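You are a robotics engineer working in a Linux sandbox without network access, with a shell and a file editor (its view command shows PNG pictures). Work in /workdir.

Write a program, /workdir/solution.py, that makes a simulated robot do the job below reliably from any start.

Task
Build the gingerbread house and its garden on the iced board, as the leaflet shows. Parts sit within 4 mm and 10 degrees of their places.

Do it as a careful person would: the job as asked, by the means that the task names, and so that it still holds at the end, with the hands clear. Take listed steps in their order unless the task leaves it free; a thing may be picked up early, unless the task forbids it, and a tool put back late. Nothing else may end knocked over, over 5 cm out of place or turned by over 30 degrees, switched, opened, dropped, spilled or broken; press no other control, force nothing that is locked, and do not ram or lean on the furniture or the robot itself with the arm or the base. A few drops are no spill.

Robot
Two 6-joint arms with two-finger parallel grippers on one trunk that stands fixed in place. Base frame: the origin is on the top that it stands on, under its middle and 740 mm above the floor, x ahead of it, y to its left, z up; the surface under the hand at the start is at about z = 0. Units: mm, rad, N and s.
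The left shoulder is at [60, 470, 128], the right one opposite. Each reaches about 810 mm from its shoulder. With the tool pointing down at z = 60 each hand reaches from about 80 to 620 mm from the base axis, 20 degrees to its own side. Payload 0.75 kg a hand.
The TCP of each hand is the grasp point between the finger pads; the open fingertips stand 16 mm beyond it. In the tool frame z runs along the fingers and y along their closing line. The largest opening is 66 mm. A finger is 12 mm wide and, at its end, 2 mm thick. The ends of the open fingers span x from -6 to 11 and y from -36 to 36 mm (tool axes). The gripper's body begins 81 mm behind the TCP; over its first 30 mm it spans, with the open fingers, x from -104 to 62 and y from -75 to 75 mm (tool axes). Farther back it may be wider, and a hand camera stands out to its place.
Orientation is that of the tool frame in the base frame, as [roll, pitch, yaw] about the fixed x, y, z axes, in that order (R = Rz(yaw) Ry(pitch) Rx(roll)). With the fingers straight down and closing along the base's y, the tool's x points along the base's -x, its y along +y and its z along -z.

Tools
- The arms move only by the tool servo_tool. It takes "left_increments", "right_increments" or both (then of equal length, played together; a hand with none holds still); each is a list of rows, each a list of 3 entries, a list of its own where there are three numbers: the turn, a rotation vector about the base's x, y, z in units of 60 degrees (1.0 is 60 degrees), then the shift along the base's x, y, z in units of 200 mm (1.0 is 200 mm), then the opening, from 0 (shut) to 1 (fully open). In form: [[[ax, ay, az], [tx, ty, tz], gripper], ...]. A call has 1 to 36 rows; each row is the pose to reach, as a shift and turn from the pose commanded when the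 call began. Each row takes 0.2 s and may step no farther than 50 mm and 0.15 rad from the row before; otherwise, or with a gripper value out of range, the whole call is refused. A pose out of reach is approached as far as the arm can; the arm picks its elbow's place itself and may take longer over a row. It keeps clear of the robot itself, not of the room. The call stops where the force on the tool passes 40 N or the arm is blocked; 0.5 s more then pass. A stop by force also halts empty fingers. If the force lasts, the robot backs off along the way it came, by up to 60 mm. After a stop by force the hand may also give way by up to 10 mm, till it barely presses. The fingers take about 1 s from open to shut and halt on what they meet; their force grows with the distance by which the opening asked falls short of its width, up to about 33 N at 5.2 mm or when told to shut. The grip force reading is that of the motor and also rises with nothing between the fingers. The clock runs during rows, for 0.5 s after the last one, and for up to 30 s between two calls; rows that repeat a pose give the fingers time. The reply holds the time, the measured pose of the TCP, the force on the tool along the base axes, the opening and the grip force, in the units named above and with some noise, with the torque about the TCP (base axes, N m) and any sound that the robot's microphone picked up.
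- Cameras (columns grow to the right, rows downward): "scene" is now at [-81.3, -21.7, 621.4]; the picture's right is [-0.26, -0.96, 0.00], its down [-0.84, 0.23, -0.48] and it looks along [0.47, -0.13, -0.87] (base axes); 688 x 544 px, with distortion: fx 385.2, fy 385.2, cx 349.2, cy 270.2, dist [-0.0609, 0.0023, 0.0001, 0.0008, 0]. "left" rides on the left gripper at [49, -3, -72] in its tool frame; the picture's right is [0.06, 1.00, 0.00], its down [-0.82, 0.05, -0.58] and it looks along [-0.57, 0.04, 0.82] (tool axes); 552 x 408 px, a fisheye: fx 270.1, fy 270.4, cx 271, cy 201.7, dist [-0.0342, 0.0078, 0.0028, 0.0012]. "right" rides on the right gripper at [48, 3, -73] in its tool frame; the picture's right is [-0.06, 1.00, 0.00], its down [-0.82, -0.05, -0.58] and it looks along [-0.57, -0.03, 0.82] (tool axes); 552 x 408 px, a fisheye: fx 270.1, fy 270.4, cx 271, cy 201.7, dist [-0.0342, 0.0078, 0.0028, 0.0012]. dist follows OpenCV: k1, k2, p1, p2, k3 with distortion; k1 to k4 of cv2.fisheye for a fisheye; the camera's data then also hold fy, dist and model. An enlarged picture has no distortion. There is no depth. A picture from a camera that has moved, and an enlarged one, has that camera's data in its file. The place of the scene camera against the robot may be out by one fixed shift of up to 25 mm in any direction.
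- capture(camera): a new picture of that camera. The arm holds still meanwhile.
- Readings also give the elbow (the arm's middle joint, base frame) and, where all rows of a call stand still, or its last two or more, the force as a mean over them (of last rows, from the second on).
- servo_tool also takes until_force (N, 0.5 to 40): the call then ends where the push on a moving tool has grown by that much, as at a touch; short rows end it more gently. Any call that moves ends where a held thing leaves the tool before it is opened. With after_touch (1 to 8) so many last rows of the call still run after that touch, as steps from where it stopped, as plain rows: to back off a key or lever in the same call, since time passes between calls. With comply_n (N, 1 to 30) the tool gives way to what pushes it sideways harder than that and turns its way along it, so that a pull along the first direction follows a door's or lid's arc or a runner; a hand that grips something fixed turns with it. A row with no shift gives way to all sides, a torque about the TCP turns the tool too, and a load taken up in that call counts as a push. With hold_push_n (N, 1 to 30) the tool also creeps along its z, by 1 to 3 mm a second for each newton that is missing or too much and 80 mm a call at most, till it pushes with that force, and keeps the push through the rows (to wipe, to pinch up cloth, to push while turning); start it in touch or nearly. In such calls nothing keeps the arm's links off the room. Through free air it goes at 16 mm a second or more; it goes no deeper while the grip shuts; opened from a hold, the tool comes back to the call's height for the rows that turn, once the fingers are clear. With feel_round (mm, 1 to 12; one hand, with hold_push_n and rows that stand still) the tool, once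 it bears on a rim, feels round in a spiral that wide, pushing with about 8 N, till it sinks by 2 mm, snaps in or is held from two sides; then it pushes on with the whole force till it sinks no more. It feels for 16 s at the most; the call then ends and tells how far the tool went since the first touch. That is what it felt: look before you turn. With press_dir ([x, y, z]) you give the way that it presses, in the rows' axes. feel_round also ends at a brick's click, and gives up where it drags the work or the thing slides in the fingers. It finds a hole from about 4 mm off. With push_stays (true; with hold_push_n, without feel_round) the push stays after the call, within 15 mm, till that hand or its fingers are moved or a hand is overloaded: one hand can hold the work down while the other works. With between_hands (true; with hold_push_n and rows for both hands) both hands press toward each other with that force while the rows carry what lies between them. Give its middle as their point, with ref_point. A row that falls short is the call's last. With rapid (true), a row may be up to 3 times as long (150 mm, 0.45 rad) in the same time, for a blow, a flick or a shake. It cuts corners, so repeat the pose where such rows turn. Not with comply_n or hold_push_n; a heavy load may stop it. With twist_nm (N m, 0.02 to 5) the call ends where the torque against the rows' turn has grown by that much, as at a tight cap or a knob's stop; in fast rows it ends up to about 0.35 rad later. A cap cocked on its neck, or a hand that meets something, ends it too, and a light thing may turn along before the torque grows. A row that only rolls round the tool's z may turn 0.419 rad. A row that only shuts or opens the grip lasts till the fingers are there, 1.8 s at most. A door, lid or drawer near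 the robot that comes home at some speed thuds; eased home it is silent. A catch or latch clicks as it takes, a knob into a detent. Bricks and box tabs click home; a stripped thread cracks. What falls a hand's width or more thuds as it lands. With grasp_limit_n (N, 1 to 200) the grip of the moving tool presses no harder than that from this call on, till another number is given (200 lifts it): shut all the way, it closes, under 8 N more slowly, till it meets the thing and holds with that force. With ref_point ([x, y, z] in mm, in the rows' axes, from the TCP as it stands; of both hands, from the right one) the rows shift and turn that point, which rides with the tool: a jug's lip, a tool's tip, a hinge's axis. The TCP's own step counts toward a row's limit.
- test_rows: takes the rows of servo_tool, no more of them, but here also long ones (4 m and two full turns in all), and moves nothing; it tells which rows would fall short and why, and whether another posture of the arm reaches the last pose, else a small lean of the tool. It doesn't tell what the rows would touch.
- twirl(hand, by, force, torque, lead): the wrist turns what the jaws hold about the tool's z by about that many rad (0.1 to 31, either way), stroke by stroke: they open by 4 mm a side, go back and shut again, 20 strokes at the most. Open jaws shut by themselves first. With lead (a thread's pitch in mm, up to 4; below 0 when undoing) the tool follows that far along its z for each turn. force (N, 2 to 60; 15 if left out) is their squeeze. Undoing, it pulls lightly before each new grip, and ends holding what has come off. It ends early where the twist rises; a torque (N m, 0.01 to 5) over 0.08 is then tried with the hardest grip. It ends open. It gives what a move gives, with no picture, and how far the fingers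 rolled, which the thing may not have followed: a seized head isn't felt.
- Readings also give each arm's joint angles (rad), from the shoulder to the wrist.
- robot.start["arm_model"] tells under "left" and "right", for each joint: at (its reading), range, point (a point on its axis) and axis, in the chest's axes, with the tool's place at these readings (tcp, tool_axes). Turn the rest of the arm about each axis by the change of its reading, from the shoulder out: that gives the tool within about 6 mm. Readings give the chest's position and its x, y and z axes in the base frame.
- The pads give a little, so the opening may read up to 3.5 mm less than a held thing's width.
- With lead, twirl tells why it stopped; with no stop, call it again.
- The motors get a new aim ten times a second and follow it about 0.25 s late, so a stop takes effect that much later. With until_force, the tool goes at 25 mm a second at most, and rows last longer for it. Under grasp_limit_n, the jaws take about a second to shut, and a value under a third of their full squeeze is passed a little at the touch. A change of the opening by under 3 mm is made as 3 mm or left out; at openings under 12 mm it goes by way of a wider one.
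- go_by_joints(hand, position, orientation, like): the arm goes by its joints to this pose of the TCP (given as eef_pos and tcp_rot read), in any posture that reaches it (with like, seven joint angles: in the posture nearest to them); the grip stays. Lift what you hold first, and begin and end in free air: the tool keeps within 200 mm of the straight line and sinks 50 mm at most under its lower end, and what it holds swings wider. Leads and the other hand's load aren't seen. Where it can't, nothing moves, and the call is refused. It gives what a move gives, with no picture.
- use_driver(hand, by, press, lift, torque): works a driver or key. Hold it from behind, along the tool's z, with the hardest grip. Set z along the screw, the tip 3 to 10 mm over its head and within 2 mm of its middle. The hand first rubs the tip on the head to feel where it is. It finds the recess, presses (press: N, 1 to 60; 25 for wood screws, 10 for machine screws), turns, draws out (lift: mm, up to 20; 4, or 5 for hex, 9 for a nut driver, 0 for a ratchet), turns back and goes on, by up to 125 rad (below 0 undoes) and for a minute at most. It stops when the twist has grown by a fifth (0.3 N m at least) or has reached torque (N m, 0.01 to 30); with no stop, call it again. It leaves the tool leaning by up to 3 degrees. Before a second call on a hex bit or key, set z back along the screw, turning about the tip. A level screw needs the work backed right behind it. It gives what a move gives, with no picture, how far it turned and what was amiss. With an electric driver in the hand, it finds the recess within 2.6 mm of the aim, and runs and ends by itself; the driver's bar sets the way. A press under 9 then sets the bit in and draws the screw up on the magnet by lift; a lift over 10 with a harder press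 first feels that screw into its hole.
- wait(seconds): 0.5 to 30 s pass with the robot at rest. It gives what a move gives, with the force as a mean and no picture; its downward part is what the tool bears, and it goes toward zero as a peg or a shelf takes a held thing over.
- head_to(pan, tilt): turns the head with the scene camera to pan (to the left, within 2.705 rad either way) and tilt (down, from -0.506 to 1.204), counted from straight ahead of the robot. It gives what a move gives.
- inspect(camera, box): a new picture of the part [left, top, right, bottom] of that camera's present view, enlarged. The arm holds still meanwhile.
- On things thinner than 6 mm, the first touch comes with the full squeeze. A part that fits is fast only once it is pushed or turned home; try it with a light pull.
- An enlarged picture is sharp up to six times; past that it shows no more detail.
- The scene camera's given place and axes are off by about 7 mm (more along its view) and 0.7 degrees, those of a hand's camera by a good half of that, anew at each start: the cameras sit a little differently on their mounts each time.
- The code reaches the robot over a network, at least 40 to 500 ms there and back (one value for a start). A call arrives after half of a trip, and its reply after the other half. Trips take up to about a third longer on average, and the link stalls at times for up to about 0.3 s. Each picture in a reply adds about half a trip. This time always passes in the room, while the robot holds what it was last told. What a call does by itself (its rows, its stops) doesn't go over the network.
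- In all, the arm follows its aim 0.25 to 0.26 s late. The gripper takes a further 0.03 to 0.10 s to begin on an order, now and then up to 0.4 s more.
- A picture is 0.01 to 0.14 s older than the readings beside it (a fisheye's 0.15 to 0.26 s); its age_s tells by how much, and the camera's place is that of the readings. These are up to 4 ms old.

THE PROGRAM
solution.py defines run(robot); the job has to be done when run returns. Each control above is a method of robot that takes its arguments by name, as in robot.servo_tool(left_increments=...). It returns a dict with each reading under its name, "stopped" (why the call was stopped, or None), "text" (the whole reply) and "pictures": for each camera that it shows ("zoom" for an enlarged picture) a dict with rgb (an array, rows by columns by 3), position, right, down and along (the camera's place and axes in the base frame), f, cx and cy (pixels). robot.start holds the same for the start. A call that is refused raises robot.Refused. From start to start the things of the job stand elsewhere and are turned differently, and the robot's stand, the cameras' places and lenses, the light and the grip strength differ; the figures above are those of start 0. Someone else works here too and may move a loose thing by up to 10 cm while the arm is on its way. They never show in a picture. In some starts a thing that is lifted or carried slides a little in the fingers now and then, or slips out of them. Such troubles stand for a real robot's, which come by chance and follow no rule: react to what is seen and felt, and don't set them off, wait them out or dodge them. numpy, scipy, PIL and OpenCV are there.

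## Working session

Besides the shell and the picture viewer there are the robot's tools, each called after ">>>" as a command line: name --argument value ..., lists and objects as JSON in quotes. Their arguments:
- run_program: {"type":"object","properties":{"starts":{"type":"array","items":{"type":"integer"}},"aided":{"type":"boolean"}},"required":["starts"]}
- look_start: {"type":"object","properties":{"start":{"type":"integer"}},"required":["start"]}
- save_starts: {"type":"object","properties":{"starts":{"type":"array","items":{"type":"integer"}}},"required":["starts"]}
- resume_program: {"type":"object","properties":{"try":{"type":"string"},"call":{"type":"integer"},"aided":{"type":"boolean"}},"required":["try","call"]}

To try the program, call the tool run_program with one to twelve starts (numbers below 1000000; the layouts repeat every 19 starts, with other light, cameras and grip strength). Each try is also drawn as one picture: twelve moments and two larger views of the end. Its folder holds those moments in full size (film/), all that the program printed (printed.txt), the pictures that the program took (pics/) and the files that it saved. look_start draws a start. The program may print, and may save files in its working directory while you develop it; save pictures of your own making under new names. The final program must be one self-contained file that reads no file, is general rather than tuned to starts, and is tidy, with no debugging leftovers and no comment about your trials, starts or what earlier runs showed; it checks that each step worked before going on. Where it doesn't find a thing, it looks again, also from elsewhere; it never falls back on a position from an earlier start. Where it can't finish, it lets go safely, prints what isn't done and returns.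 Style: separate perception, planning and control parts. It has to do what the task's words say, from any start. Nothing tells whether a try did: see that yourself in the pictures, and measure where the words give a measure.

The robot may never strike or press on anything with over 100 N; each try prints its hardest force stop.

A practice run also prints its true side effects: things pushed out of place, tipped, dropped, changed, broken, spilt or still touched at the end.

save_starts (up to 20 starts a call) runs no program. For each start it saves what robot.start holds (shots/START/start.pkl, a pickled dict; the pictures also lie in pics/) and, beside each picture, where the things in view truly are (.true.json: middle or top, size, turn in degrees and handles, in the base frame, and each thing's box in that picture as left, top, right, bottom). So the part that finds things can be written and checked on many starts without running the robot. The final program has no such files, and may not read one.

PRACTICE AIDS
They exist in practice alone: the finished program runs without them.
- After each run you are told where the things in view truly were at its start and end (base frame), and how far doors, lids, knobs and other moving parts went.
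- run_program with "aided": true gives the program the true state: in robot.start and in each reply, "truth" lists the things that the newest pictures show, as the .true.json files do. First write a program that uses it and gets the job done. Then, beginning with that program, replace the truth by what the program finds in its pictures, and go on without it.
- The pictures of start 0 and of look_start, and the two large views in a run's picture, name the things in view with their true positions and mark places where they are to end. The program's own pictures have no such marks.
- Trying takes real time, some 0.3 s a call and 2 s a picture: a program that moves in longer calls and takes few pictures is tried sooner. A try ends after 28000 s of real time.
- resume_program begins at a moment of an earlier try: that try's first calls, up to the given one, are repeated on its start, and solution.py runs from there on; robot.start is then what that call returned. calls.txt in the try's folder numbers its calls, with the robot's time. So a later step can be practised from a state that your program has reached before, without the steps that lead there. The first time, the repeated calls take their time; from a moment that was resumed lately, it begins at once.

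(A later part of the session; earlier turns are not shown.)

View /workdir/v/a.png

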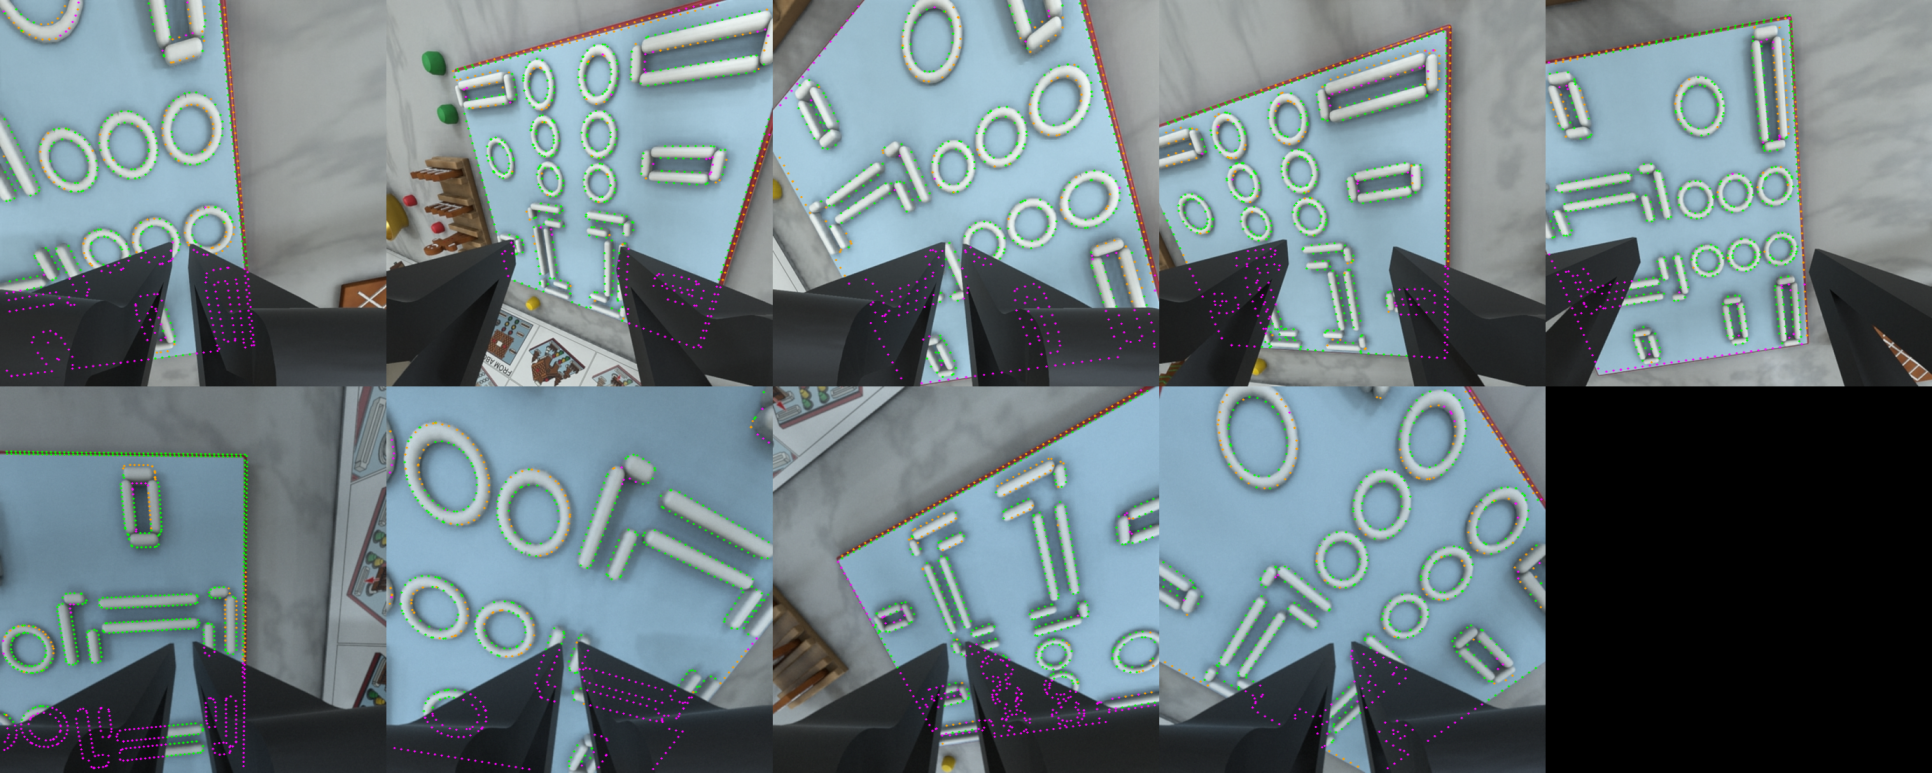

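```bash
cd /workdir; ls -la . src dev runs v | head -120; wc -l src/* dev/*
```

```text
.:
total 56
drwxr-xr-x  9 agent agent  4096 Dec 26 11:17 .
drwxr-xr-x 22 root  root   4096 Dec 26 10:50 ..
drwxr-xr-x  2 agent agent  4096 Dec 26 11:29 dev
-rw-r--r--  1 agent agent   620 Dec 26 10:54 mont.py
drwxr-xr-x  2 agent agent  4096 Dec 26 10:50 pics
drwxr-xr-x  9 agent agent  4096 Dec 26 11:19 runs
drwxr-xr-x 21 agent agent  4096 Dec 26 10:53 shots
-rw-r--r--  1 agent agent 14472 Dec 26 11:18 solution.py
drwxr-xr-x  2 agent agent  4096 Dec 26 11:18 src
drwxr-xr-x  3 agent agent  4096 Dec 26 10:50 start0
drwxr-xr-x  2 agent agent  4096 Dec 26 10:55 v

dev:
total 56
drwxr-xr-x 2 agent agent  4096 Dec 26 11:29 .
drwxr-xr-x 9 agent agent  4096 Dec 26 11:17 ..
-rw-r--r-- 1 agent agent  1436 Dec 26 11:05 kin0.py
-rw-r--r-- 1 agent agent  1492 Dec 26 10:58 lib0.py
-rw-r--r-- 1 agent agent  1117 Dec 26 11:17 load.py
-rw-r--r-- 1 agent agent  2470 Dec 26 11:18 probe.py
-rw-r--r-- 1 agent agent  1738 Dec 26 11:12 rect.py
-rw-r--r-- 1 agent agent  1567 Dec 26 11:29 survey.py
-rw-r--r-- 1 agent agent 22291 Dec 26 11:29 surveyfit.pkl

runs:
total 36
drwxr-xr-x 9 agent agent 4096 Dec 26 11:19 .
drwxr-xr-x 9 agent agent 4096 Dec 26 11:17 ..
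drwxr-xr-x 4 agent agent 4096 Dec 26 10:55 002_start2
drwxr-xr-x 4 agent agent 4096 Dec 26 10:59 003_start2
drwxr-xr-x 4 agent agent 4096 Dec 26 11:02 004_start2
drwxr-xr-x 4 agent agent 4096 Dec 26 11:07 005_start2
drwxr-xr-x 4 agent agent 4096 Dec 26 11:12 006_start2
drwxr-xr-x 4 agent agent 4096 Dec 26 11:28 007_start14
drwxr-xr-x 4 agent agent 4096 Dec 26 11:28 007_start4

src:
total 52
drwxr-xr-x 2 agent agent  4096 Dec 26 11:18 .
drwxr-xr-x 9 agent agent  4096 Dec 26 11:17 ..
-rw-r--r-- 1 agent agent  5386 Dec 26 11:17 00_head.py
-rw-r--r-- 1 agent agent  9197 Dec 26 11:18 10_shapes.py
-rw-r--r-- 1 agent agent  4162 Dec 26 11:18 20_kinematics.py
-rw-r--r-- 1 agent agent 13916 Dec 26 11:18 30_vision.py

v:
total 15272
drwxr-xr-x 2 agent agent    4096 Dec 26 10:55 .
drwxr-xr-x 9 agent agent    4096 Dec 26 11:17 ..
-rw-r--r-- 1 agent agent 2040003 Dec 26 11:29 a.png
-rw-r--r-- 1 agent agent 2867763 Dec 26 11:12 b.png
-rw-r--r-- 1 agent agent 3514896 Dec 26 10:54 m1.png
-rw-r--r-- 1 agent agent 3573373 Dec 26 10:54 m2.png
-rw-r--r-- 1 agent agent 3617144 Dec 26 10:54 m3.png
  131 src/00_head.py
  195 src/10_shapes.py
   78 src/20_kinematics.py
  273 src/30_vision.py
   32 dev/kin0.py
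   30 dev/lib0.py
   20 dev/load.py
   44 dev/probe.py
   31 dev/rect.py
   32 dev/survey.py
  174 dev/surveyfit.pkl
 1040 total
```

```bash
cd /workdir; cat src/00_head.py src/10_shapes.py
```

```text
"""Build the gingerbread house and its garden on the iced board.

The file has five parts: geometry and shapes, perception, planning, control, and the job itself.
Lengths are in mm and angles in rad. A pose is a 4 x 4 matrix, and a twist is a shift followed by a turn.
"""
import itertools
from collections import namedtuple

import cv2
import numpy as np
from scipy.spatial import ConvexHull
from scipy.spatial.transform import Rotation


# ======================================================================================================================
# Geometry
# ======================================================================================================================

DEG = np.pi / 180
UP = np.array([0.0, 0.0, 1.0])


def shift(x=0.0, y=0.0, z=0.0):
    pose = np.eye(4)
    pose[:3, 3] = x, y, z
    return pose


def turn(x=0.0, y=0.0, z=0.0):
    """The pose of a rotation vector."""
    pose = np.eye(4)
    pose[:3, :3] = cv2.Rodrigues(np.array([x, y, z], float))[0]
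    return pose


def from_twist(twist):
    return shift(*twist[:3]) @ turn(*twist[3:])


def to_twist(pose):
    return np.r_[pose[:3, 3], Rotation.from_matrix(pose[:3, :3]).as_rotvec()]


def inverse(pose):
    result = np.eye(4)
    result[:3, :3] = pose[:3, :3].T
    result[:3, 3] = -pose[:3, :3].T @ pose[:3, 3]
    return result


def between(start, end):
    """The twist, in the axes of start, that leads to end."""
    return to_twist(inverse(start) @ end)


def blend(start, end, share):
    return start @ from_twist(share * between(start, end))


def apply(pose, points):
    return np.asarray(points) @ pose[:3, :3].T + pose[:3, 3]


def unit(vectors):
    return vectors / np.maximum(np.linalg.norm(vectors, axis=-1, keepdims=True), 1e-9)


def yaw_of(pose):
    return np.arctan2(pose[1, 0], pose[0, 0])


def spread(shifts, turns):
    """The covariance of a twist from its standard deviations in mm and degrees."""
    return np.diag(np.r_[np.broadcast_to(shifts, 3), np.broadcast_to(turns, 3) * DEG] ** 2)


def carry_twist(pose):
    """The matrix that re-expresses a twist of a frame as one of the frame at the given pose in it."""
    back = pose[:3, :3].T
    return np.block([[back, -back @ np.cross(np.eye(3), pose[:3, 3])], [np.zeros((3, 3)), back]])


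class Shape:
    """A rigid thing as a union of coloured convex solids, each given by the points that span it."""

    def __init__(self, solids, trim=()):
        solids, self.bulk = [*solids, *trim], len(solids)
        self.points = np.concatenate([points for points, _ in solids])
        self.colours = np.array([colour for _, colour in solids])
        self.centres = np.array([points.mean(0) for points, _ in solids])
        self.radii = np.array([np.linalg.norm(points - points.mean(0), axis=1).max() for points, _ in solids])
        self.planes, edges, first = [], [], 0
        for index, (points, _) in enumerate(solids):
            hull = ConvexHull(points)
            self.planes.append(np.unique(hull.equations.round(4), axis=0))
            for face, corner in itertools.product(range(len(hull.simplices)), range(3)):
                other = hull.neighbors[face, corner]
                if other > face and hull.equations[face, :3] @ hull.equations[other, :3] < 0.9999:
                    a, b = np.delete(hull.simplices[face], corner)
                    cuts = int(np.linalg.norm(points[a] - points[b]) / 8) + 1
                    edges += [(index, first + a, first + b, k / cuts, (k + 1) / cuts,
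                               *hull.equations[face], *hull.equations[other]) for k in range(cuts)]
            first += len(points)
        edges = np.array(edges)
        self.edge_solid, self.edge_points = edges[:, 0].astype(int), edges[:, 1:3].astype(int)
        self.edge_span, self.edge_faces = edges[:, 3:5], edges[:, 5:].reshape(-1, 2, 4)
        self.low, self.high = self.points.min(0), self.points.max(0)
        self.centre, self.radius = (self.low + self.high) / 2, np.linalg.norm(self.high - self.low) / 2

    def along_edges(self, edges, shares):
        a, b = self.points[self.edge_points[edges, 0]], self.points[self.edge_points[edges, 1]]
        return a + (b - a) * shares[:, None]

    def cast(self, eye, rays):
        """The distance along each unit ray to the first solid that it meets, and that solid's colour."""
        depths, colours = np.full(len(rays), np.inf), np.full(len(rays), -1)
        offsets = self.centres - eye
        near = (offsets ** 2).sum(1)[:, None] - np.maximum(offsets @ rays.T, 0) ** 2 < self.radii[:, None] ** 2
        for index in np.flatnonzero(near.any(1)):
            chosen, planes = np.flatnonzero(near[index]), self.planes[index]
            slopes = rays[chosen] @ planes[:, :3].T + 1e-12
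            crossings = -(planes[:, :3] @ eye + planes[:, 3]) / slopes
            enter = np.where(slopes < 0, crossings, -np.inf).max(1)
            leave = np.where(slopes > 0, crossings, np.inf).min(1)
            hit = (enter < leave) & (enter > 0) & (enter < depths[chosen])
            depths[chosen[hit]], colours[chosen[hit]] = enter[hit], self.colours[index]
        return depths, colours

    def clearance(self, points):
        """How far each point lies outside the solids, the trim left out."""
        return np.min([(points @ planes[:, :3].T + planes[:, 3]).max(1) for planes in self.planes[:self.bulk]], axis=0)


# ======================================================================================================================
# Shapes of the things. Each stands on its origin, with x along its width, y to its back and z up.
# ======================================================================================================================

WHITE, BLUE, BROWN, WOOD, RED, YELLOW, GREEN, BLACK, CRIMSON = range(9)
THICKNESS = 6.0
SIDES = (-1, 1)


def box(xs, ys, zs, colour):
    return np.array(list(itertools.product(xs, ys, zs)), float), colour


def rounded_box(xs, ys, zs, radius, colour):
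    middle = np.mean([xs, ys, zs], axis=1)
    half = np.maximum(np.ptp([xs, ys, zs], axis=1) / 2 - radius, 0.01)
    corner = unit(np.array([[2, 0, 0], [0, 2, 0], [0, 0, 2], [1, 1, 0], [1, 0, 1], [0, 1, 1], [1, 1, 1]], float))
    signs = np.array(list(itertools.product(SIDES, repeat=3)))
    return (middle + signs[:, None] * (half + radius * corner)).reshape(-1, 3), colour


def turned(profile, colour):
    """A solid of revolution from (radius, z) pairs."""
    angles = np.arange(20) * np.pi / 10
    return np.array([(r * np.cos(a), r * np.sin(a), z) for r, z in profile for a in angles]), colour


def slab(outline, colour, ys=(-THICKNESS / 2, THICKNESS / 2)):
    return np.array([(x, y, z) for x, z in outline for y in ys], float), colour


def mirror(outline):
    return [(-x, z) for x, z in outline]


def biscuit(middles=(), pairs=()):
    """An upright biscuit from the right halves of convex outlines on its middle line and from paired outlines."""
    outlines = [half + mirror(half) for half in middles] + list(pairs) + [mirror(outline) for outline in pairs]
    return [slab(outline, BROWN) for outline in outlines]


def stroke(start, end, width):
    start, end = np.array(start, float), np.array(end, float)
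    across = unit(end - start)[::-1] * (-width / 2, width / 2)
    return [start + across, end + across, end - across, start - across]


def icing(outlines, colour=WHITE):
    """Icing on both faces of an upright biscuit, mirrored where it lies beside the middle line."""
    outlines = [*outlines, *(mirror(outline) for outline in outlines if min(x for x, _ in outline) > -3)]
    return [slab(outline, colour, (side * THICKNESS / 2, side * (THICKNESS / 2 + 0.6)))
            for outline in outlines for side in SIDES]


def square(x, z, size):
    return [(x + i * size / 2, z + j * size / 2) for i, j in itertools.product(SIDES, SIDES)]


def ring(x, y, z, radius, tube):
    angles, section = np.arange(17) * np.pi / 8, np.arange(8) * np.pi / 4
    radii = radius + tube * np.cos(section)
    loops = [np.c_[x + radii * np.cos(a), y + radii * np.sin(a), z + tube * np.sin(section)] for a in angles]
    return [(np.r_[a, b], WHITE) for a, b in zip(loops, loops[1:])]


def board_layout():
    """The middles of the seats on the board."""
    return dict(top=12.0, house=51.0, wall=44.5, gable=44.5, tree=(102.5, 51.0), man=(-89.5, -43.0),
                fence=(89.5, -96.0), snowman=(89.0, -43.0), path=(26.3, -27.0, 33.5))


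def board_solids():
    seats = board_layout()
    top, house, wall, gable = (seats[name] for name in ("top", "house", "wall", "gable"))
    width, beside = 6.0, 7.4

    def bead(x, y, length, lengthwise):
        half = np.array([length, width])[::1 if lengthwise else -1] / 2
        return rounded_box((x - half[0], x + half[0]), (y - half[1], y + half[1]), (top - 1.0, top + 10.0), 2.8, WHITE)

    def socket(x, y, length):
        return [solid for side in SIDES for solid in (bead(x, y + side * beside, length, True),
                                                      bead(x + side * (length / 2 + 3.2), y, 17.5, False))]

    beads = socket(*seats["man"], 38.5)
    rings = ring(*seats["snowman"], top + 2.0, 16.0, 2.3)
    for side in SIDES:
        beads += socket(side * seats["tree"][0], seats["tree"][1], 26.5)
        beads += socket(side * seats["fence"][0], seats["fence"][1], 61.0)
        for end in SIDES:
            beads += [bead(side * 34.0, house + end * (gable + beside), 37.0, True),
                      bead(side * 26.0, house + end * (gable - beside), 21.0, True),
                      bead(side * 55.2, house + end * gable, 12.5, False),
                      bead(side * wall + end * beside, house, 61.0, False)]
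        x, y, pitch = seats["path"]
        for row in range(3):
            rings += ring(side * x, y - row * pitch, top + 2.0, 12.8, 2.3)
    glaze = box(np.multiply(SIDES, 130.0), np.multiply(SIDES, 113.0), (top - 1, top), BLUE)
    return [rounded_box((-132, 132), (-115, 115), (0, top - 0.5), 1.5, CRIMSON), glaze, *beads], rings


def gable_solids(door):
    apex, foot, shoulder, eave, notch = (0, 104.0), (49.5, 0), (49.5, 32.0), (69.5, 41.0), (66.0, 48.0)
    hook = [eave, (74.0, 46.0), (71.0, 51.0), notch]
    lines = [stroke((0, 96.0), (58.0, 46.5), 2.2)]
    if not door:
        return (biscuit([[foot, shoulder], [shoulder, eave, notch, apex]], [hook]),
                icing(lines + [square(20.0, 29.0, 19.0)]))
    half, spring = 13.5, 33.0
    arch = [(np.cos(a), np.sin(a)) for a in np.arange(4) * np.pi / 6]
    inner = [(half * c, spring + half * s) for c, s in arch]
    piping = [((half + 2.8) * c, spring + (half + 2.8) * s) for c, s in arch]
    slope = [(x, apex[1] + (notch[1] - apex[1]) * x / notch[0]) for x, _ in inner]
    pairs = [hook, [(half, 0), foot, shoulder, inner[0]], [inner[0], shoulder, eave, notch, slope[0]]]
    pairs += [inner[k:k + 2] + slope[k:k + 2] for k in range(3)]
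    lines += [stroke(a, b, 1.8) for a, b in zip([(piping[0][0], 9.0)] + piping, piping)]
    return biscuit(pairs=pairs), icing(lines + [square(0, 67.5, 17.5)])


def wall_solids():
    half = 38.5
    return biscuit([[(half, 0), (half, 60.0)]]), icing([square(17.0, 32.0, 19.0)])


def tree_solids():
    trunk, low, middle, high = 11.8, 13.5, 33.0, 53.0
    tiers = [[(trunk, 0), (trunk, low)], [(25.0, low), (11.5, middle)], [(19.5, middle), (9.0, high)],
             [(13.5, high), (0, 80.0)]]
    garlands = [((0, 17.0), (18.0, 20.0)), ((0, 25.0), (11.0, 28.0)), ((0, 37.0), (14.0, 40.0)),
                ((0, 45.0), (8.0, 48.0)), ((0, 56.5), (9.0, 59.5))]
    return biscuit(tiers), icing([stroke(a, b, 1.6) for a, b in garlands], GREEN)


def man_solids():
    waist, chest, arm, reach, head = (11.0, 26.5), 46.5, 39.0, 19.0, 57.0
    quarter = [(np.cos(a), np.sin(a)) for a in np.arange(-3, 4) * np.pi / 6]
    middles = [[(0, 17.0), waist, (waist[0], chest)], [(reach + 5.7 * c, arm + 5.7 * s) for c, s in quarter],
               [(11.5 * c, head + 11.5 * s) for c, s in quarter]]
    leg = [(3.0, 0), (18.0, 0), waist, (0, 17.0)]
    return biscuit(middles, [leg]), icing([stroke((19.0, arm - 4.0), (19.0, arm + 4.0), 1.8)])


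def fence_solids():
    half, rail, shoulder, top, pitch, width = 29.0, 20.0, 32.0, 38.0, 16.0, 5.0
    xs = (pitch / 2, pitch * 3 / 2)
    pickets = [[(x - width, rail), (x + width, rail), (x + width, shoulder), (x, top), (x - width, shoulder)]
               for x in xs]
    lines = [stroke((x, 12.0), (x, 32.0), 1.8) for x in xs] + [stroke((0, 16.0), (27.0, 16.0), 1.8)]
    return biscuit([[(half, 0), (half, rail)]], pickets), icing(lines)


def roof_solids():
    knob = turned([(9.0, THICKNESS), (9.0, 15.0), (7.5, 19.0), (5.5, 20.0)], RED)
    return [box(np.multiply(SIDES, 41.0), np.multiply(SIDES, 59.0), (0, THICKNESS), BROWN), knob], []


def chimney_solids():
    half, deep, notch, top = 15.0, 10.0, 12.5, 35.0
    leg = [(half, 0), (half, top), (0, top), (0, notch)]
    cap = rounded_box(np.multiply(SIDES, 17.0), np.multiply(SIDES, 12.0), (top, 40.0), 2, WHITE)
    return [slab(leg, BROWN, (-deep, deep)), slab(mirror(leg), BROWN, (-deep, deep)), cap], []


def snowman_solids():
    neck, brim = 21.0, 37.0
    return [turned([(10.0, 0), (12.5, 4.0), (12.5, 16.0), (9.0, neck)], WHITE),
            turned([(10.3, neck), (10.3, 24.0)], RED), turned([(9.5, neck), (9.5, brim)], WHITE),
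            turned([(10.0, brim), (10.0, 39.0)], BLACK), turned([(6.2, brim), (6.2, 48.0)], BLACK)], []


def gumdrop_solids(colour):
    return [turned([(9.0, 0), (9.0, 7.0), (7.8, 13.0), (5.5, 17.0)], colour)], []


def rack_layout():
    """The height of a rack's grooves, and their spacing."""
    return 10.0, 42.0


def rack_solids(grooves):
    floor, pitch = rack_layout()
    xs = np.multiply(SIDES, 55.0 if grooves == 4 else 35.0)
    ys = (np.arange(grooves) - (grooves - 1) / 2) * pitch
    base = box(xs, (ys[0] - 12.0, ys[-1] + 12.0), (0, floor), WOOD)
    return [base] + [box(xs, (y + side * 4.5, y + side * 10.5), (floor, 20.0), WOOD) for y in ys for side in SIDES], []


SHAPES = {name: Shape(*solids) for name, solids in {
    "board": board_solids(), "house rack": rack_solids(4), "garden rack": rack_solids(5),
    "window gable": gable_solids(False), "door gable": gable_solids(True), "wall": wall_solids(),
    "tree": tree_solids(), "man": man_solids(), "fence": fence_solids(), "roof": roof_solids(),
    "chimney": chimney_solids(), "snowman": snowman_solids(), "red gumdrop": gumdrop_solids(RED),
    "yellow gumdrop": gumdrop_solids(YELLOW), "green gumdrop": gumdrop_solids(GREEN)}.items()}
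```

```bash
cd /workdir; cat src/20_kinematics.py src/30_vision.py
```

```text
# ======================================================================================================================
# The arm's kinematics. Joints: waist, shoulder, elbow, forearm roll, wrist pitch, wrist roll.
# ======================================================================================================================

UPPER_ARM, FOREARM, TOOL = np.array([60.0, 0.0, 300.0]), 300.0, 200.0
JOINT_LOW = np.array([-2.9, -1.7, 0.50, -2.9, 0.25, -2.95])
JOINT_HIGH = np.array([2.9, 1.15, 3.0, 2.9, 2.1, 2.95])
TOOL_DOWN = turn(y=np.pi)


def about(axis, angles):
    """Rotation matrices about y (axis 1) or z (axis 2)."""
    i, j = (axis + 1) % 3, (axis + 2) % 3
    matrices = np.zeros((*np.shape(angles), 3, 3))
    matrices[..., axis, axis] = 1
    matrices[..., i, i] = matrices[..., j, j] = np.cos(angles)
    matrices[..., j, i] = np.sin(angles)
    matrices[..., i, j] = -np.sin(angles)
    return matrices


class Linkage:
    """The nominal arm. Its methods take one set of joint angles or one pose, or an array of them."""

    def __init__(self, shoulder):
        self.shoulder = np.array(shoulder, float)

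    def links(self, joints):
        """The joints' axes, the elbow, the wrist and the tool's pose."""
        waist = about(2, joints[..., 0])
        upper = waist @ about(1, joints[..., 1])
        fore = upper @ about(1, joints[..., 2])
        rolled = fore @ about(2, joints[..., 3])
        tool = np.zeros((*joints.shape[:-1], 4, 4))
        tool[..., :3, :3] = rolled @ about(1, joints[..., 4]) @ about(2, joints[..., 5])
        elbow = self.shoulder + upper @ UPPER_ARM
        wrist = elbow + FOREARM * fore[..., 2]
        tool[..., :3, 3], tool[..., 3, 3] = wrist + TOOL * tool[..., :3, 2], 1
        axes = np.stack([waist[..., 2], upper[..., 1], fore[..., 1], fore[..., 2], rolled[..., 1], tool[..., :3, 2]], -2)
        return axes, elbow, wrist, tool

    def tool(self, joints):
        return self.links(joints)[3]

    def jacobian(self, joints):
        """The tool's twist, in its own axes, for each joint's turn."""
        axes, elbow, wrist, tool = self.links(joints)
        levers = tool[:3, 3] - np.array([self.shoulder, self.shoulder, elbow, wrist, wrist, wrist])
        return np.c_[np.cross(axes, levers) @ tool[:3, :3], axes @ tool[:3, :3]].T

    def loads(self, joints):
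        """The weight that each joint bears, as a share of the most that it can come to."""
        axes, elbow, wrist, tool = self.links(joints)
        hand = wrist + 70 * tool[:3, 2] - 8 * tool[:3, 0]
        masses = [(0.8, (self.shoulder + 2 * elbow) / 3, 2), (0.85, (elbow + wrist) / 2, 3), (0.85, hand, 6)]
        pivots = [self.shoulder, self.shoulder, elbow, wrist, wrist, wrist]
        torques = [sum(mass * np.cross(UP, place - pivot) @ axis for mass, place, joint_count in masses
                       if joint < joint_count) for joint, (axis, pivot) in enumerate(zip(axes, pivots))]
        return np.array(torques) / [1, 1100, 440, 60, 60, 60]

    def joints(self, tool):
        """The joint angles for a tool pose, with the elbow up and the wrist pitched forward."""
        reach = tool[..., :3, 3] - TOOL * tool[..., :3, 2] - self.shoulder
        upper, lean = np.linalg.norm(UPPER_ARM), np.arctan2(UPPER_ARM[0], UPPER_ARM[2])
        bend = np.arccos(np.clip(((reach ** 2).sum(-1) - upper ** 2 - FOREARM ** 2) / (2 * upper * FOREARM), -1, 1))
        waist = np.arctan2(reach[..., 1], reach[..., 0])
        shoulder = (np.arctan2(np.hypot(reach[..., 0], reach[..., 1]), reach[..., 2]) - lean
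                    - np.arctan2(FOREARM * np.sin(bend), upper + FOREARM * np.cos(bend)))
        rest = about(1, -shoulder - bend - lean) @ about(2, -waist) @ tool[..., :3, :3]
        return np.stack([waist, shoulder, bend + lean, np.arctan2(rest[..., 1, 2], rest[..., 0, 2]),
                         np.arccos(np.clip(rest[..., 2, 2], -1, 1)), np.arctan2(rest[..., 2, 1], -rest[..., 2, 0])], -1)


def joint_room(joints):
    """How far the joint that is nearest to a limit is from it; below zero the pose is out of reach."""
    return np.minimum(joints - JOINT_LOW, JOINT_HIGH - joints).min(-1)


# ======================================================================================================================
# Perception: fitting the shapes to the edges in pictures
# ======================================================================================================================

# The look of each colour: log(red / green), log(blue / green) and darkness.
LOOKS = np.array([[0, 0, 0], [-0.16, 0.10, 0], [0.50, -0.56, 0], [0.20, -0.33, 0], [1.12, 0.09, 0],
                  [0.17, -1.44, 0], [-0.78, -0.55, 0], [0, 0.03, 0.6], [0.75, 0.13, 0]], np.float32)
LOOK_SLACK = np.array([0.2, 0.13, 0.27, 0.2, 0.45, 0.5, 0.42, 0.25, 0.42], np.float32)


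class Frame:
    """A pose relative to a parent frame, with the covariance of its error and the shape that rides on it."""

    def __init__(self, pose, doubt=None, shape=None, parent=None):
        self.pose, self.doubt, self.shape, self.parent = pose, doubt, shape, parent

    @property
    def world(self):
        return self.pose if self.parent is None else self.parent.world @ self.pose

    def rides_on(self, frame):
        return self is frame or (self.parent is not None and self.parent.rides_on(frame))

    def attach(self, parent):
        self.pose, self.parent = self.world if parent is None else inverse(parent.world) @ self.world, parent


def chroma(rgb):
    logs = np.log(rgb.astype(np.float32) + 6)
    return logs[..., ::2] - logs[..., 1:2]


def colour_cast(rgb):
    """The chroma of the pale, nearly grey things that fill most of a wide picture."""
    tints = chroma(rgb)
    return np.median(tints[(rgb.max(2) > 90) & (np.abs(tints).max(2) < 0.3)], axis=0)


class View:
    """An undistorted picture and the frame of the camera that took it."""

    def __init__(self, picture, camera, cast):
        self.camera, self.f, self.middle = camera, picture["f"], np.array([picture["cx"], picture["cy"]])
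        self.rgb = picture["rgb"].astype(np.float32)
        self.size = np.array(self.rgb.shape[1::-1])
        smooth = cv2.GaussianBlur(self.rgb, (0, 0), 0.7)
        tints, value = chroma(smooth) - cast, smooth.max(2)
        pale = np.clip(1.8 - np.linalg.norm(tints, axis=2) / 0.25, 0, 1)
        dark = np.clip((0.52 - value / max(np.percentile(value, 92), 130)) / 0.2, 0, 1) * pale
        self.looks = np.dstack([tints, dark * LOOKS[BLACK, 2]]).astype(np.float32)

    def project(self, points):
        """The pixels and depths of points of the world."""
        local = apply(inverse(self.camera.world), points)
        return self.middle + self.f * local[..., :2] / np.maximum(local[..., 2:], 1), local[..., 2]

    def rays(self, pixels):
        flat = (np.asarray(pixels, float) - self.middle) / self.f
        return unit(np.concatenate([flat, np.ones_like(flat[..., :1])], -1)) @ self.camera.world[:3, :3].T

    def on_level(self, pixels, height):
        eye, rays = self.camera.world[:3, 3], self.rays(pixels)
        return eye + rays * (height - eye[2]) / np.minimum(rays[..., 2:], -1e-3)

    def holds(self, pixels, margin=4):
        return ((pixels > margin) & (pixels < self.size - 1 - margin)).all(-1)

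    def likeness(self, colour):
        return likeness(self.looks, colour)


def likeness(looks, colours):
    return np.exp(-(((looks - LOOKS[colours]) ** 2).sum(-1) / LOOK_SLACK[colours] ** 2) ** 2 / 2)


def pick_up(image, pixels):
    """The image's values at pixels given as rows by columns by 2."""
    return cv2.remap(image, pixels.astype(np.float32), None, cv2.INTER_LINEAR, borderMode=cv2.BORDER_REPLICATE)


Outline = namedtuple("Outline", "view body edges shares points normals inside outside")


def first_hits(view, pixels, bodies):
    """The depth and colour of what the model shows at these pixels; the marble top counts as white."""
    eye, rays = view.camera.world[:3, 3], view.rays(pixels)
    depths, colours = np.full(len(rays), np.inf), np.full(len(rays), WHITE)
    for body in bodies:
        back = inverse(body.world)
        own_eye, own_rays = apply(back, eye), rays @ back[:3, :3].T
        offset = body.shape.centre - own_eye
        near = np.flatnonzero(offset @ offset - np.maximum(own_rays @ offset, 0) ** 2 < body.shape.radius ** 2)
        if len(near):
            depth, colour = body.shape.cast(own_eye, own_rays[near])
            closer = depth < depths[near]
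            depths[near[closer]], colours[near[closer]] = depth[closer], colour[closer]
    return depths, colours


def silhouette(view, body, spacing):
    """Evenly spaced points on the silhouettes of a body's solids, with their outward normals in the picture."""
    shape, pose, camera = body.shape, body.world, view.camera.world
    eye = apply(inverse(pose), camera[:3, 3])
    facing = shape.edge_faces @ np.r_[eye, 1]
    edges = np.flatnonzero(facing[:, 0] * facing[:, 1] < 0)
    ends = np.stack([shape.along_edges(edges, shape.edge_span[edges, k]) for k in (0, 1)], 1)
    pixels, depths = view.project(apply(pose, ends))
    lengths = np.linalg.norm(pixels[:, 0] - pixels[:, 1], axis=1) * ((depths > 15).all(1) & view.holds(pixels).any(1))
    totals = np.cumsum(lengths)
    marks = np.arange(spacing / 2, lengths.sum(), spacing)
    chosen = np.minimum(np.searchsorted(totals, marks), len(edges) - 1)
    edges, ends, part = edges[chosen], ends[chosen], (totals[chosen] - marks) / lengths[chosen]
    shares = shape.edge_span[edges, 0] * part + shape.edge_span[edges, 1] * (1 - part)
    planes = np.cross(ends[:, 0] - eye, ends[:, 1] - eye)
    planes *= np.sign(((eye - shape.centres[shape.edge_solid[edges]]) * planes).sum(1))[:, None]
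    normals = unit(planes @ (camera[:3, :3].T @ pose[:3, :3])[:2].T)
    return Outline(view, body, edges, shares, shape.along_edges(edges, shares), normals,
                   shape.colours[shape.edge_solid[edges]], np.full(len(edges), WHITE))


def narrow(outline, chosen):
    return Outline(outline.view, outline.body, *(values[chosen] for values in outline[2:]))


def outlines(view, targets, bodies, most=260):
    """For each target, the points of its outline that should show as a change of colour in the view."""
    found = []
    for body in targets:
        outline = silhouette(view, body, 4.0)
        if len(outline.edges) > 4 * most:
            outline = silhouette(view, body, len(outline.edges) / most)
        points = apply(body.world, outline.points)
        pixels = view.project(points)[0]
        ranges = np.linalg.norm(points - view.camera.world[:3, 3], axis=1)
        probes = pixels + np.array([-1.0, 1.0, 2.5])[:, None, None] * outline.normals
        depths, colours = (values.reshape(3, -1) for values in first_hits(view, probes.reshape(-1, 2), bodies))
        slack = 2 + 12 * ranges / view.f
        shows = (view.holds(pixels) & (colours[0] == outline.inside) & (colours[1] != outline.inside)
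                 & (colours[1] == colours[2]) & (depths[1] > ranges - slack))
        found.append(narrow(outline._replace(outside=colours[1]), shows))
    return found


def edge_scores(outline, inner, outer):
    """How well the looks on the two sides of candidate places match the outline's colours, from 0 to 1."""
    inside, outside = outline.inside[:, None], outline.outside[:, None]
    contrast = LOOKS[inside] - LOOKS[outside]
    step = np.clip(((inner - outer) * contrast).sum(-1) / (contrast ** 2).sum(-1), 0, 1.2)
    hidden = np.where((inside == BLACK) | (outside == BLACK), 0, np.maximum(inner[..., 2], outer[..., 2]))
    backdrop = np.maximum(likeness(outer, outside), 0.6 * (outside == WHITE))
    return step * likeness(inner, inside) * backdrop * (1 - hidden / LOOKS[BLACK, 2])


def find_edges(outline, reach):
    """Search along each normal. Gives the pixels of the edges and how sure each is."""
    view, count = outline.view, len(outline.edges)
    pixels = view.project(apply(outline.body.world, outline.points))[0]
    steps = np.arange(-reach - 2, reach + 3)
    looks = pick_up(view.looks, pixels[:, None] + steps[:, None] * outline.normals[:, None])
    scores = edge_scores(outline, looks[:, :-4], looks[:, 4:])
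    best = (scores * (1 - 0.35 * (steps[2:-2] / reach) ** 2)).argmax(1)
    sureness, offsets = scores[np.arange(count), best], steps[2:-2][best].astype(float)
    faint = (outline.inside <= BLUE) & (outline.outside <= BLUE)
    for _ in range(2):
        across = offsets[:, None] + np.linspace(-2, 2, 9)
        rgb = pick_up(view.rgb, pixels[:, None] + across[..., None] * outline.normals[:, None])
        rgb[faint] *= 100 / (rgb[faint].mean(-1, keepdims=True) + 1)
        change = rgb[:, :1] - rgb[:, -1:]
        share = np.clip(((rgb - rgb[:, -1:]) * change).sum(-1) / ((change ** 2).sum(-1) + 1), 0, 1)
        offsets += (share.sum(1) - 0.5) / 2 - 2
    found = pixels + offsets[:, None] * outline.normals
    return found, np.where((sureness > 0.25) & view.holds(found), np.minimum(sureness / 0.6, 1), 0)


def misfit(outline, found, free):
    """The distances in pixels from the outline to the found edges, and their slopes by the free frames' twists."""
    view = outline.view
    points = apply(outline.body.world, outline.points)
    pixels, depths = view.project(points)
    pull = np.c_[view.f * outline.normals, -((pixels - view.middle) * outline.normals).sum(1)] / depths[:, None]
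    pull = pull @ view.camera.world[:3, :3].T
    slopes = np.zeros((len(points), 6 * len(free)))
    for index, frame in enumerate(free):
        sign = outline.body.rides_on(frame) - view.camera.rides_on(frame)
        if sign:
            pose = frame.world
            slopes[:, 6 * index:6 * index + 6] = sign * np.c_[pull @ pose[:3, :3],
                                                              np.cross(points - pose[:3, 3], pull) @ pose[:3, :3]]
    return ((found - pixels) * outline.normals).sum(1), slopes


class Fit:
    """Moves the free frames so that the targets' outlines meet the edges in the views.

    sights pairs each view with its targets, and bodies lists all that can hide them or lie behind them.
    The frames' poses and doubts at the outset are the prior.
    """

    EDGE_NOISE = 1.5

    def __init__(self, free, sights, bodies):
        self.free, self.sights, self.bodies = free, sights, bodies
        self.priors = [(frame.pose, frame.doubt) for frame in free]
        self.prior_weight = np.zeros((6 * len(free),) * 2)
        for index, frame in enumerate(free):
            self.prior_weight[6 * index:6 * index + 6, 6 * index:6 * index + 6] = np.linalg.inv(frame.doubt)
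        self.weight, self.matches = self.prior_weight, []

    def outlines(self):
        found = [outline for view, targets in self.sights for outline in outlines(view, targets, self.bodies)]
        return [outline for outline in found if len(outline.edges)]

    def departure(self):
        return np.concatenate([between(pose, frame.pose) for frame, (pose, _) in zip(self.free, self.priors)])

    def step(self, matches, scale):
        self.weight, pull = self.prior_weight.copy(), -self.prior_weight @ self.departure()
        for outline, found, sureness in matches:
            errors, slopes = misfit(outline, found, self.free)
            weights = sureness / (1 + (errors / scale) ** 2) ** 2 / max(self.EDGE_NOISE, scale) ** 2
            self.weight += slopes.T @ (slopes * weights[:, None])
            pull += slopes.T @ (errors * weights)
        for frame, twist in zip(self.free, np.linalg.solve(self.weight, pull).reshape(-1, 6)):
            frame.pose = frame.pose @ from_twist(twist)

    def slide(self, reach):
        """Begin from the shift of each picture, of up to reach pixels, that matches its outlines best."""
        steps = np.linspace(-reach, reach, 25)
        shifts = np.stack(np.meshgrid(steps, steps), -1).reshape(-1, 2)
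        gap, matches, found = max(2.0, reach / 10), [], self.outlines()
        for view, _ in self.sights:
            own = [narrow(outline, slice(None, None, len(outline.edges) // 150 + 1))
                   for outline in found if outline.view is view]
            pixels = [view.project(apply(outline.body.world, outline.points))[0] for outline in own]
            totals = np.zeros(len(shifts))
            for outline, places in zip(own, pixels):
                places, across = places[:, None] + shifts, gap * outline.normals[:, None]
                totals += edge_scores(outline, pick_up(view.looks, places - across),
                                      pick_up(view.looks, places + across)).sum(0)
            best = shifts[(totals * (1 - 0.1 * (shifts ** 2).sum(1) / reach ** 2)).argmax()]
            matches += [(outline, places + best, np.ones(len(places))) for outline, places in zip(own, pixels)]
        for scale in (2 * reach, reach / 4, 3):
            self.step(matches, scale)
        return self

    def refine(self, reaches=(12, 8, 5, 3)):
        for reach in reaches:
            found = self.outlines()
            for _ in range(2):
                self.matches = [(outline, *find_edges(outline, reach)) for outline in found]
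                for scale in (reach, reach / 2):
                    self.step(self.matches, scale)
        return self

    def support(self, body, view=None):
        """How many of a body's outline points met an edge, and how many were looked for."""
        met = sought = 0
        for outline, found, sureness in self.matches:
            if outline.body is body and view in (None, outline.view):
                met += int(((np.abs(misfit(outline, found, [])[0]) < 1.5) & (sureness > 0)).sum())
                sought += len(found)
        return met, sought

    def accept(self):
        covariance = np.linalg.inv(self.weight)
        for index, frame in enumerate(self.free):
            frame.doubt = covariance[6 * index:6 * index + 6, 6 * index:6 * index + 6]

    def undo(self):
        for frame, (pose, doubt) in zip(self.free, self.priors):
            frame.pose, frame.doubt = pose, doubt
```

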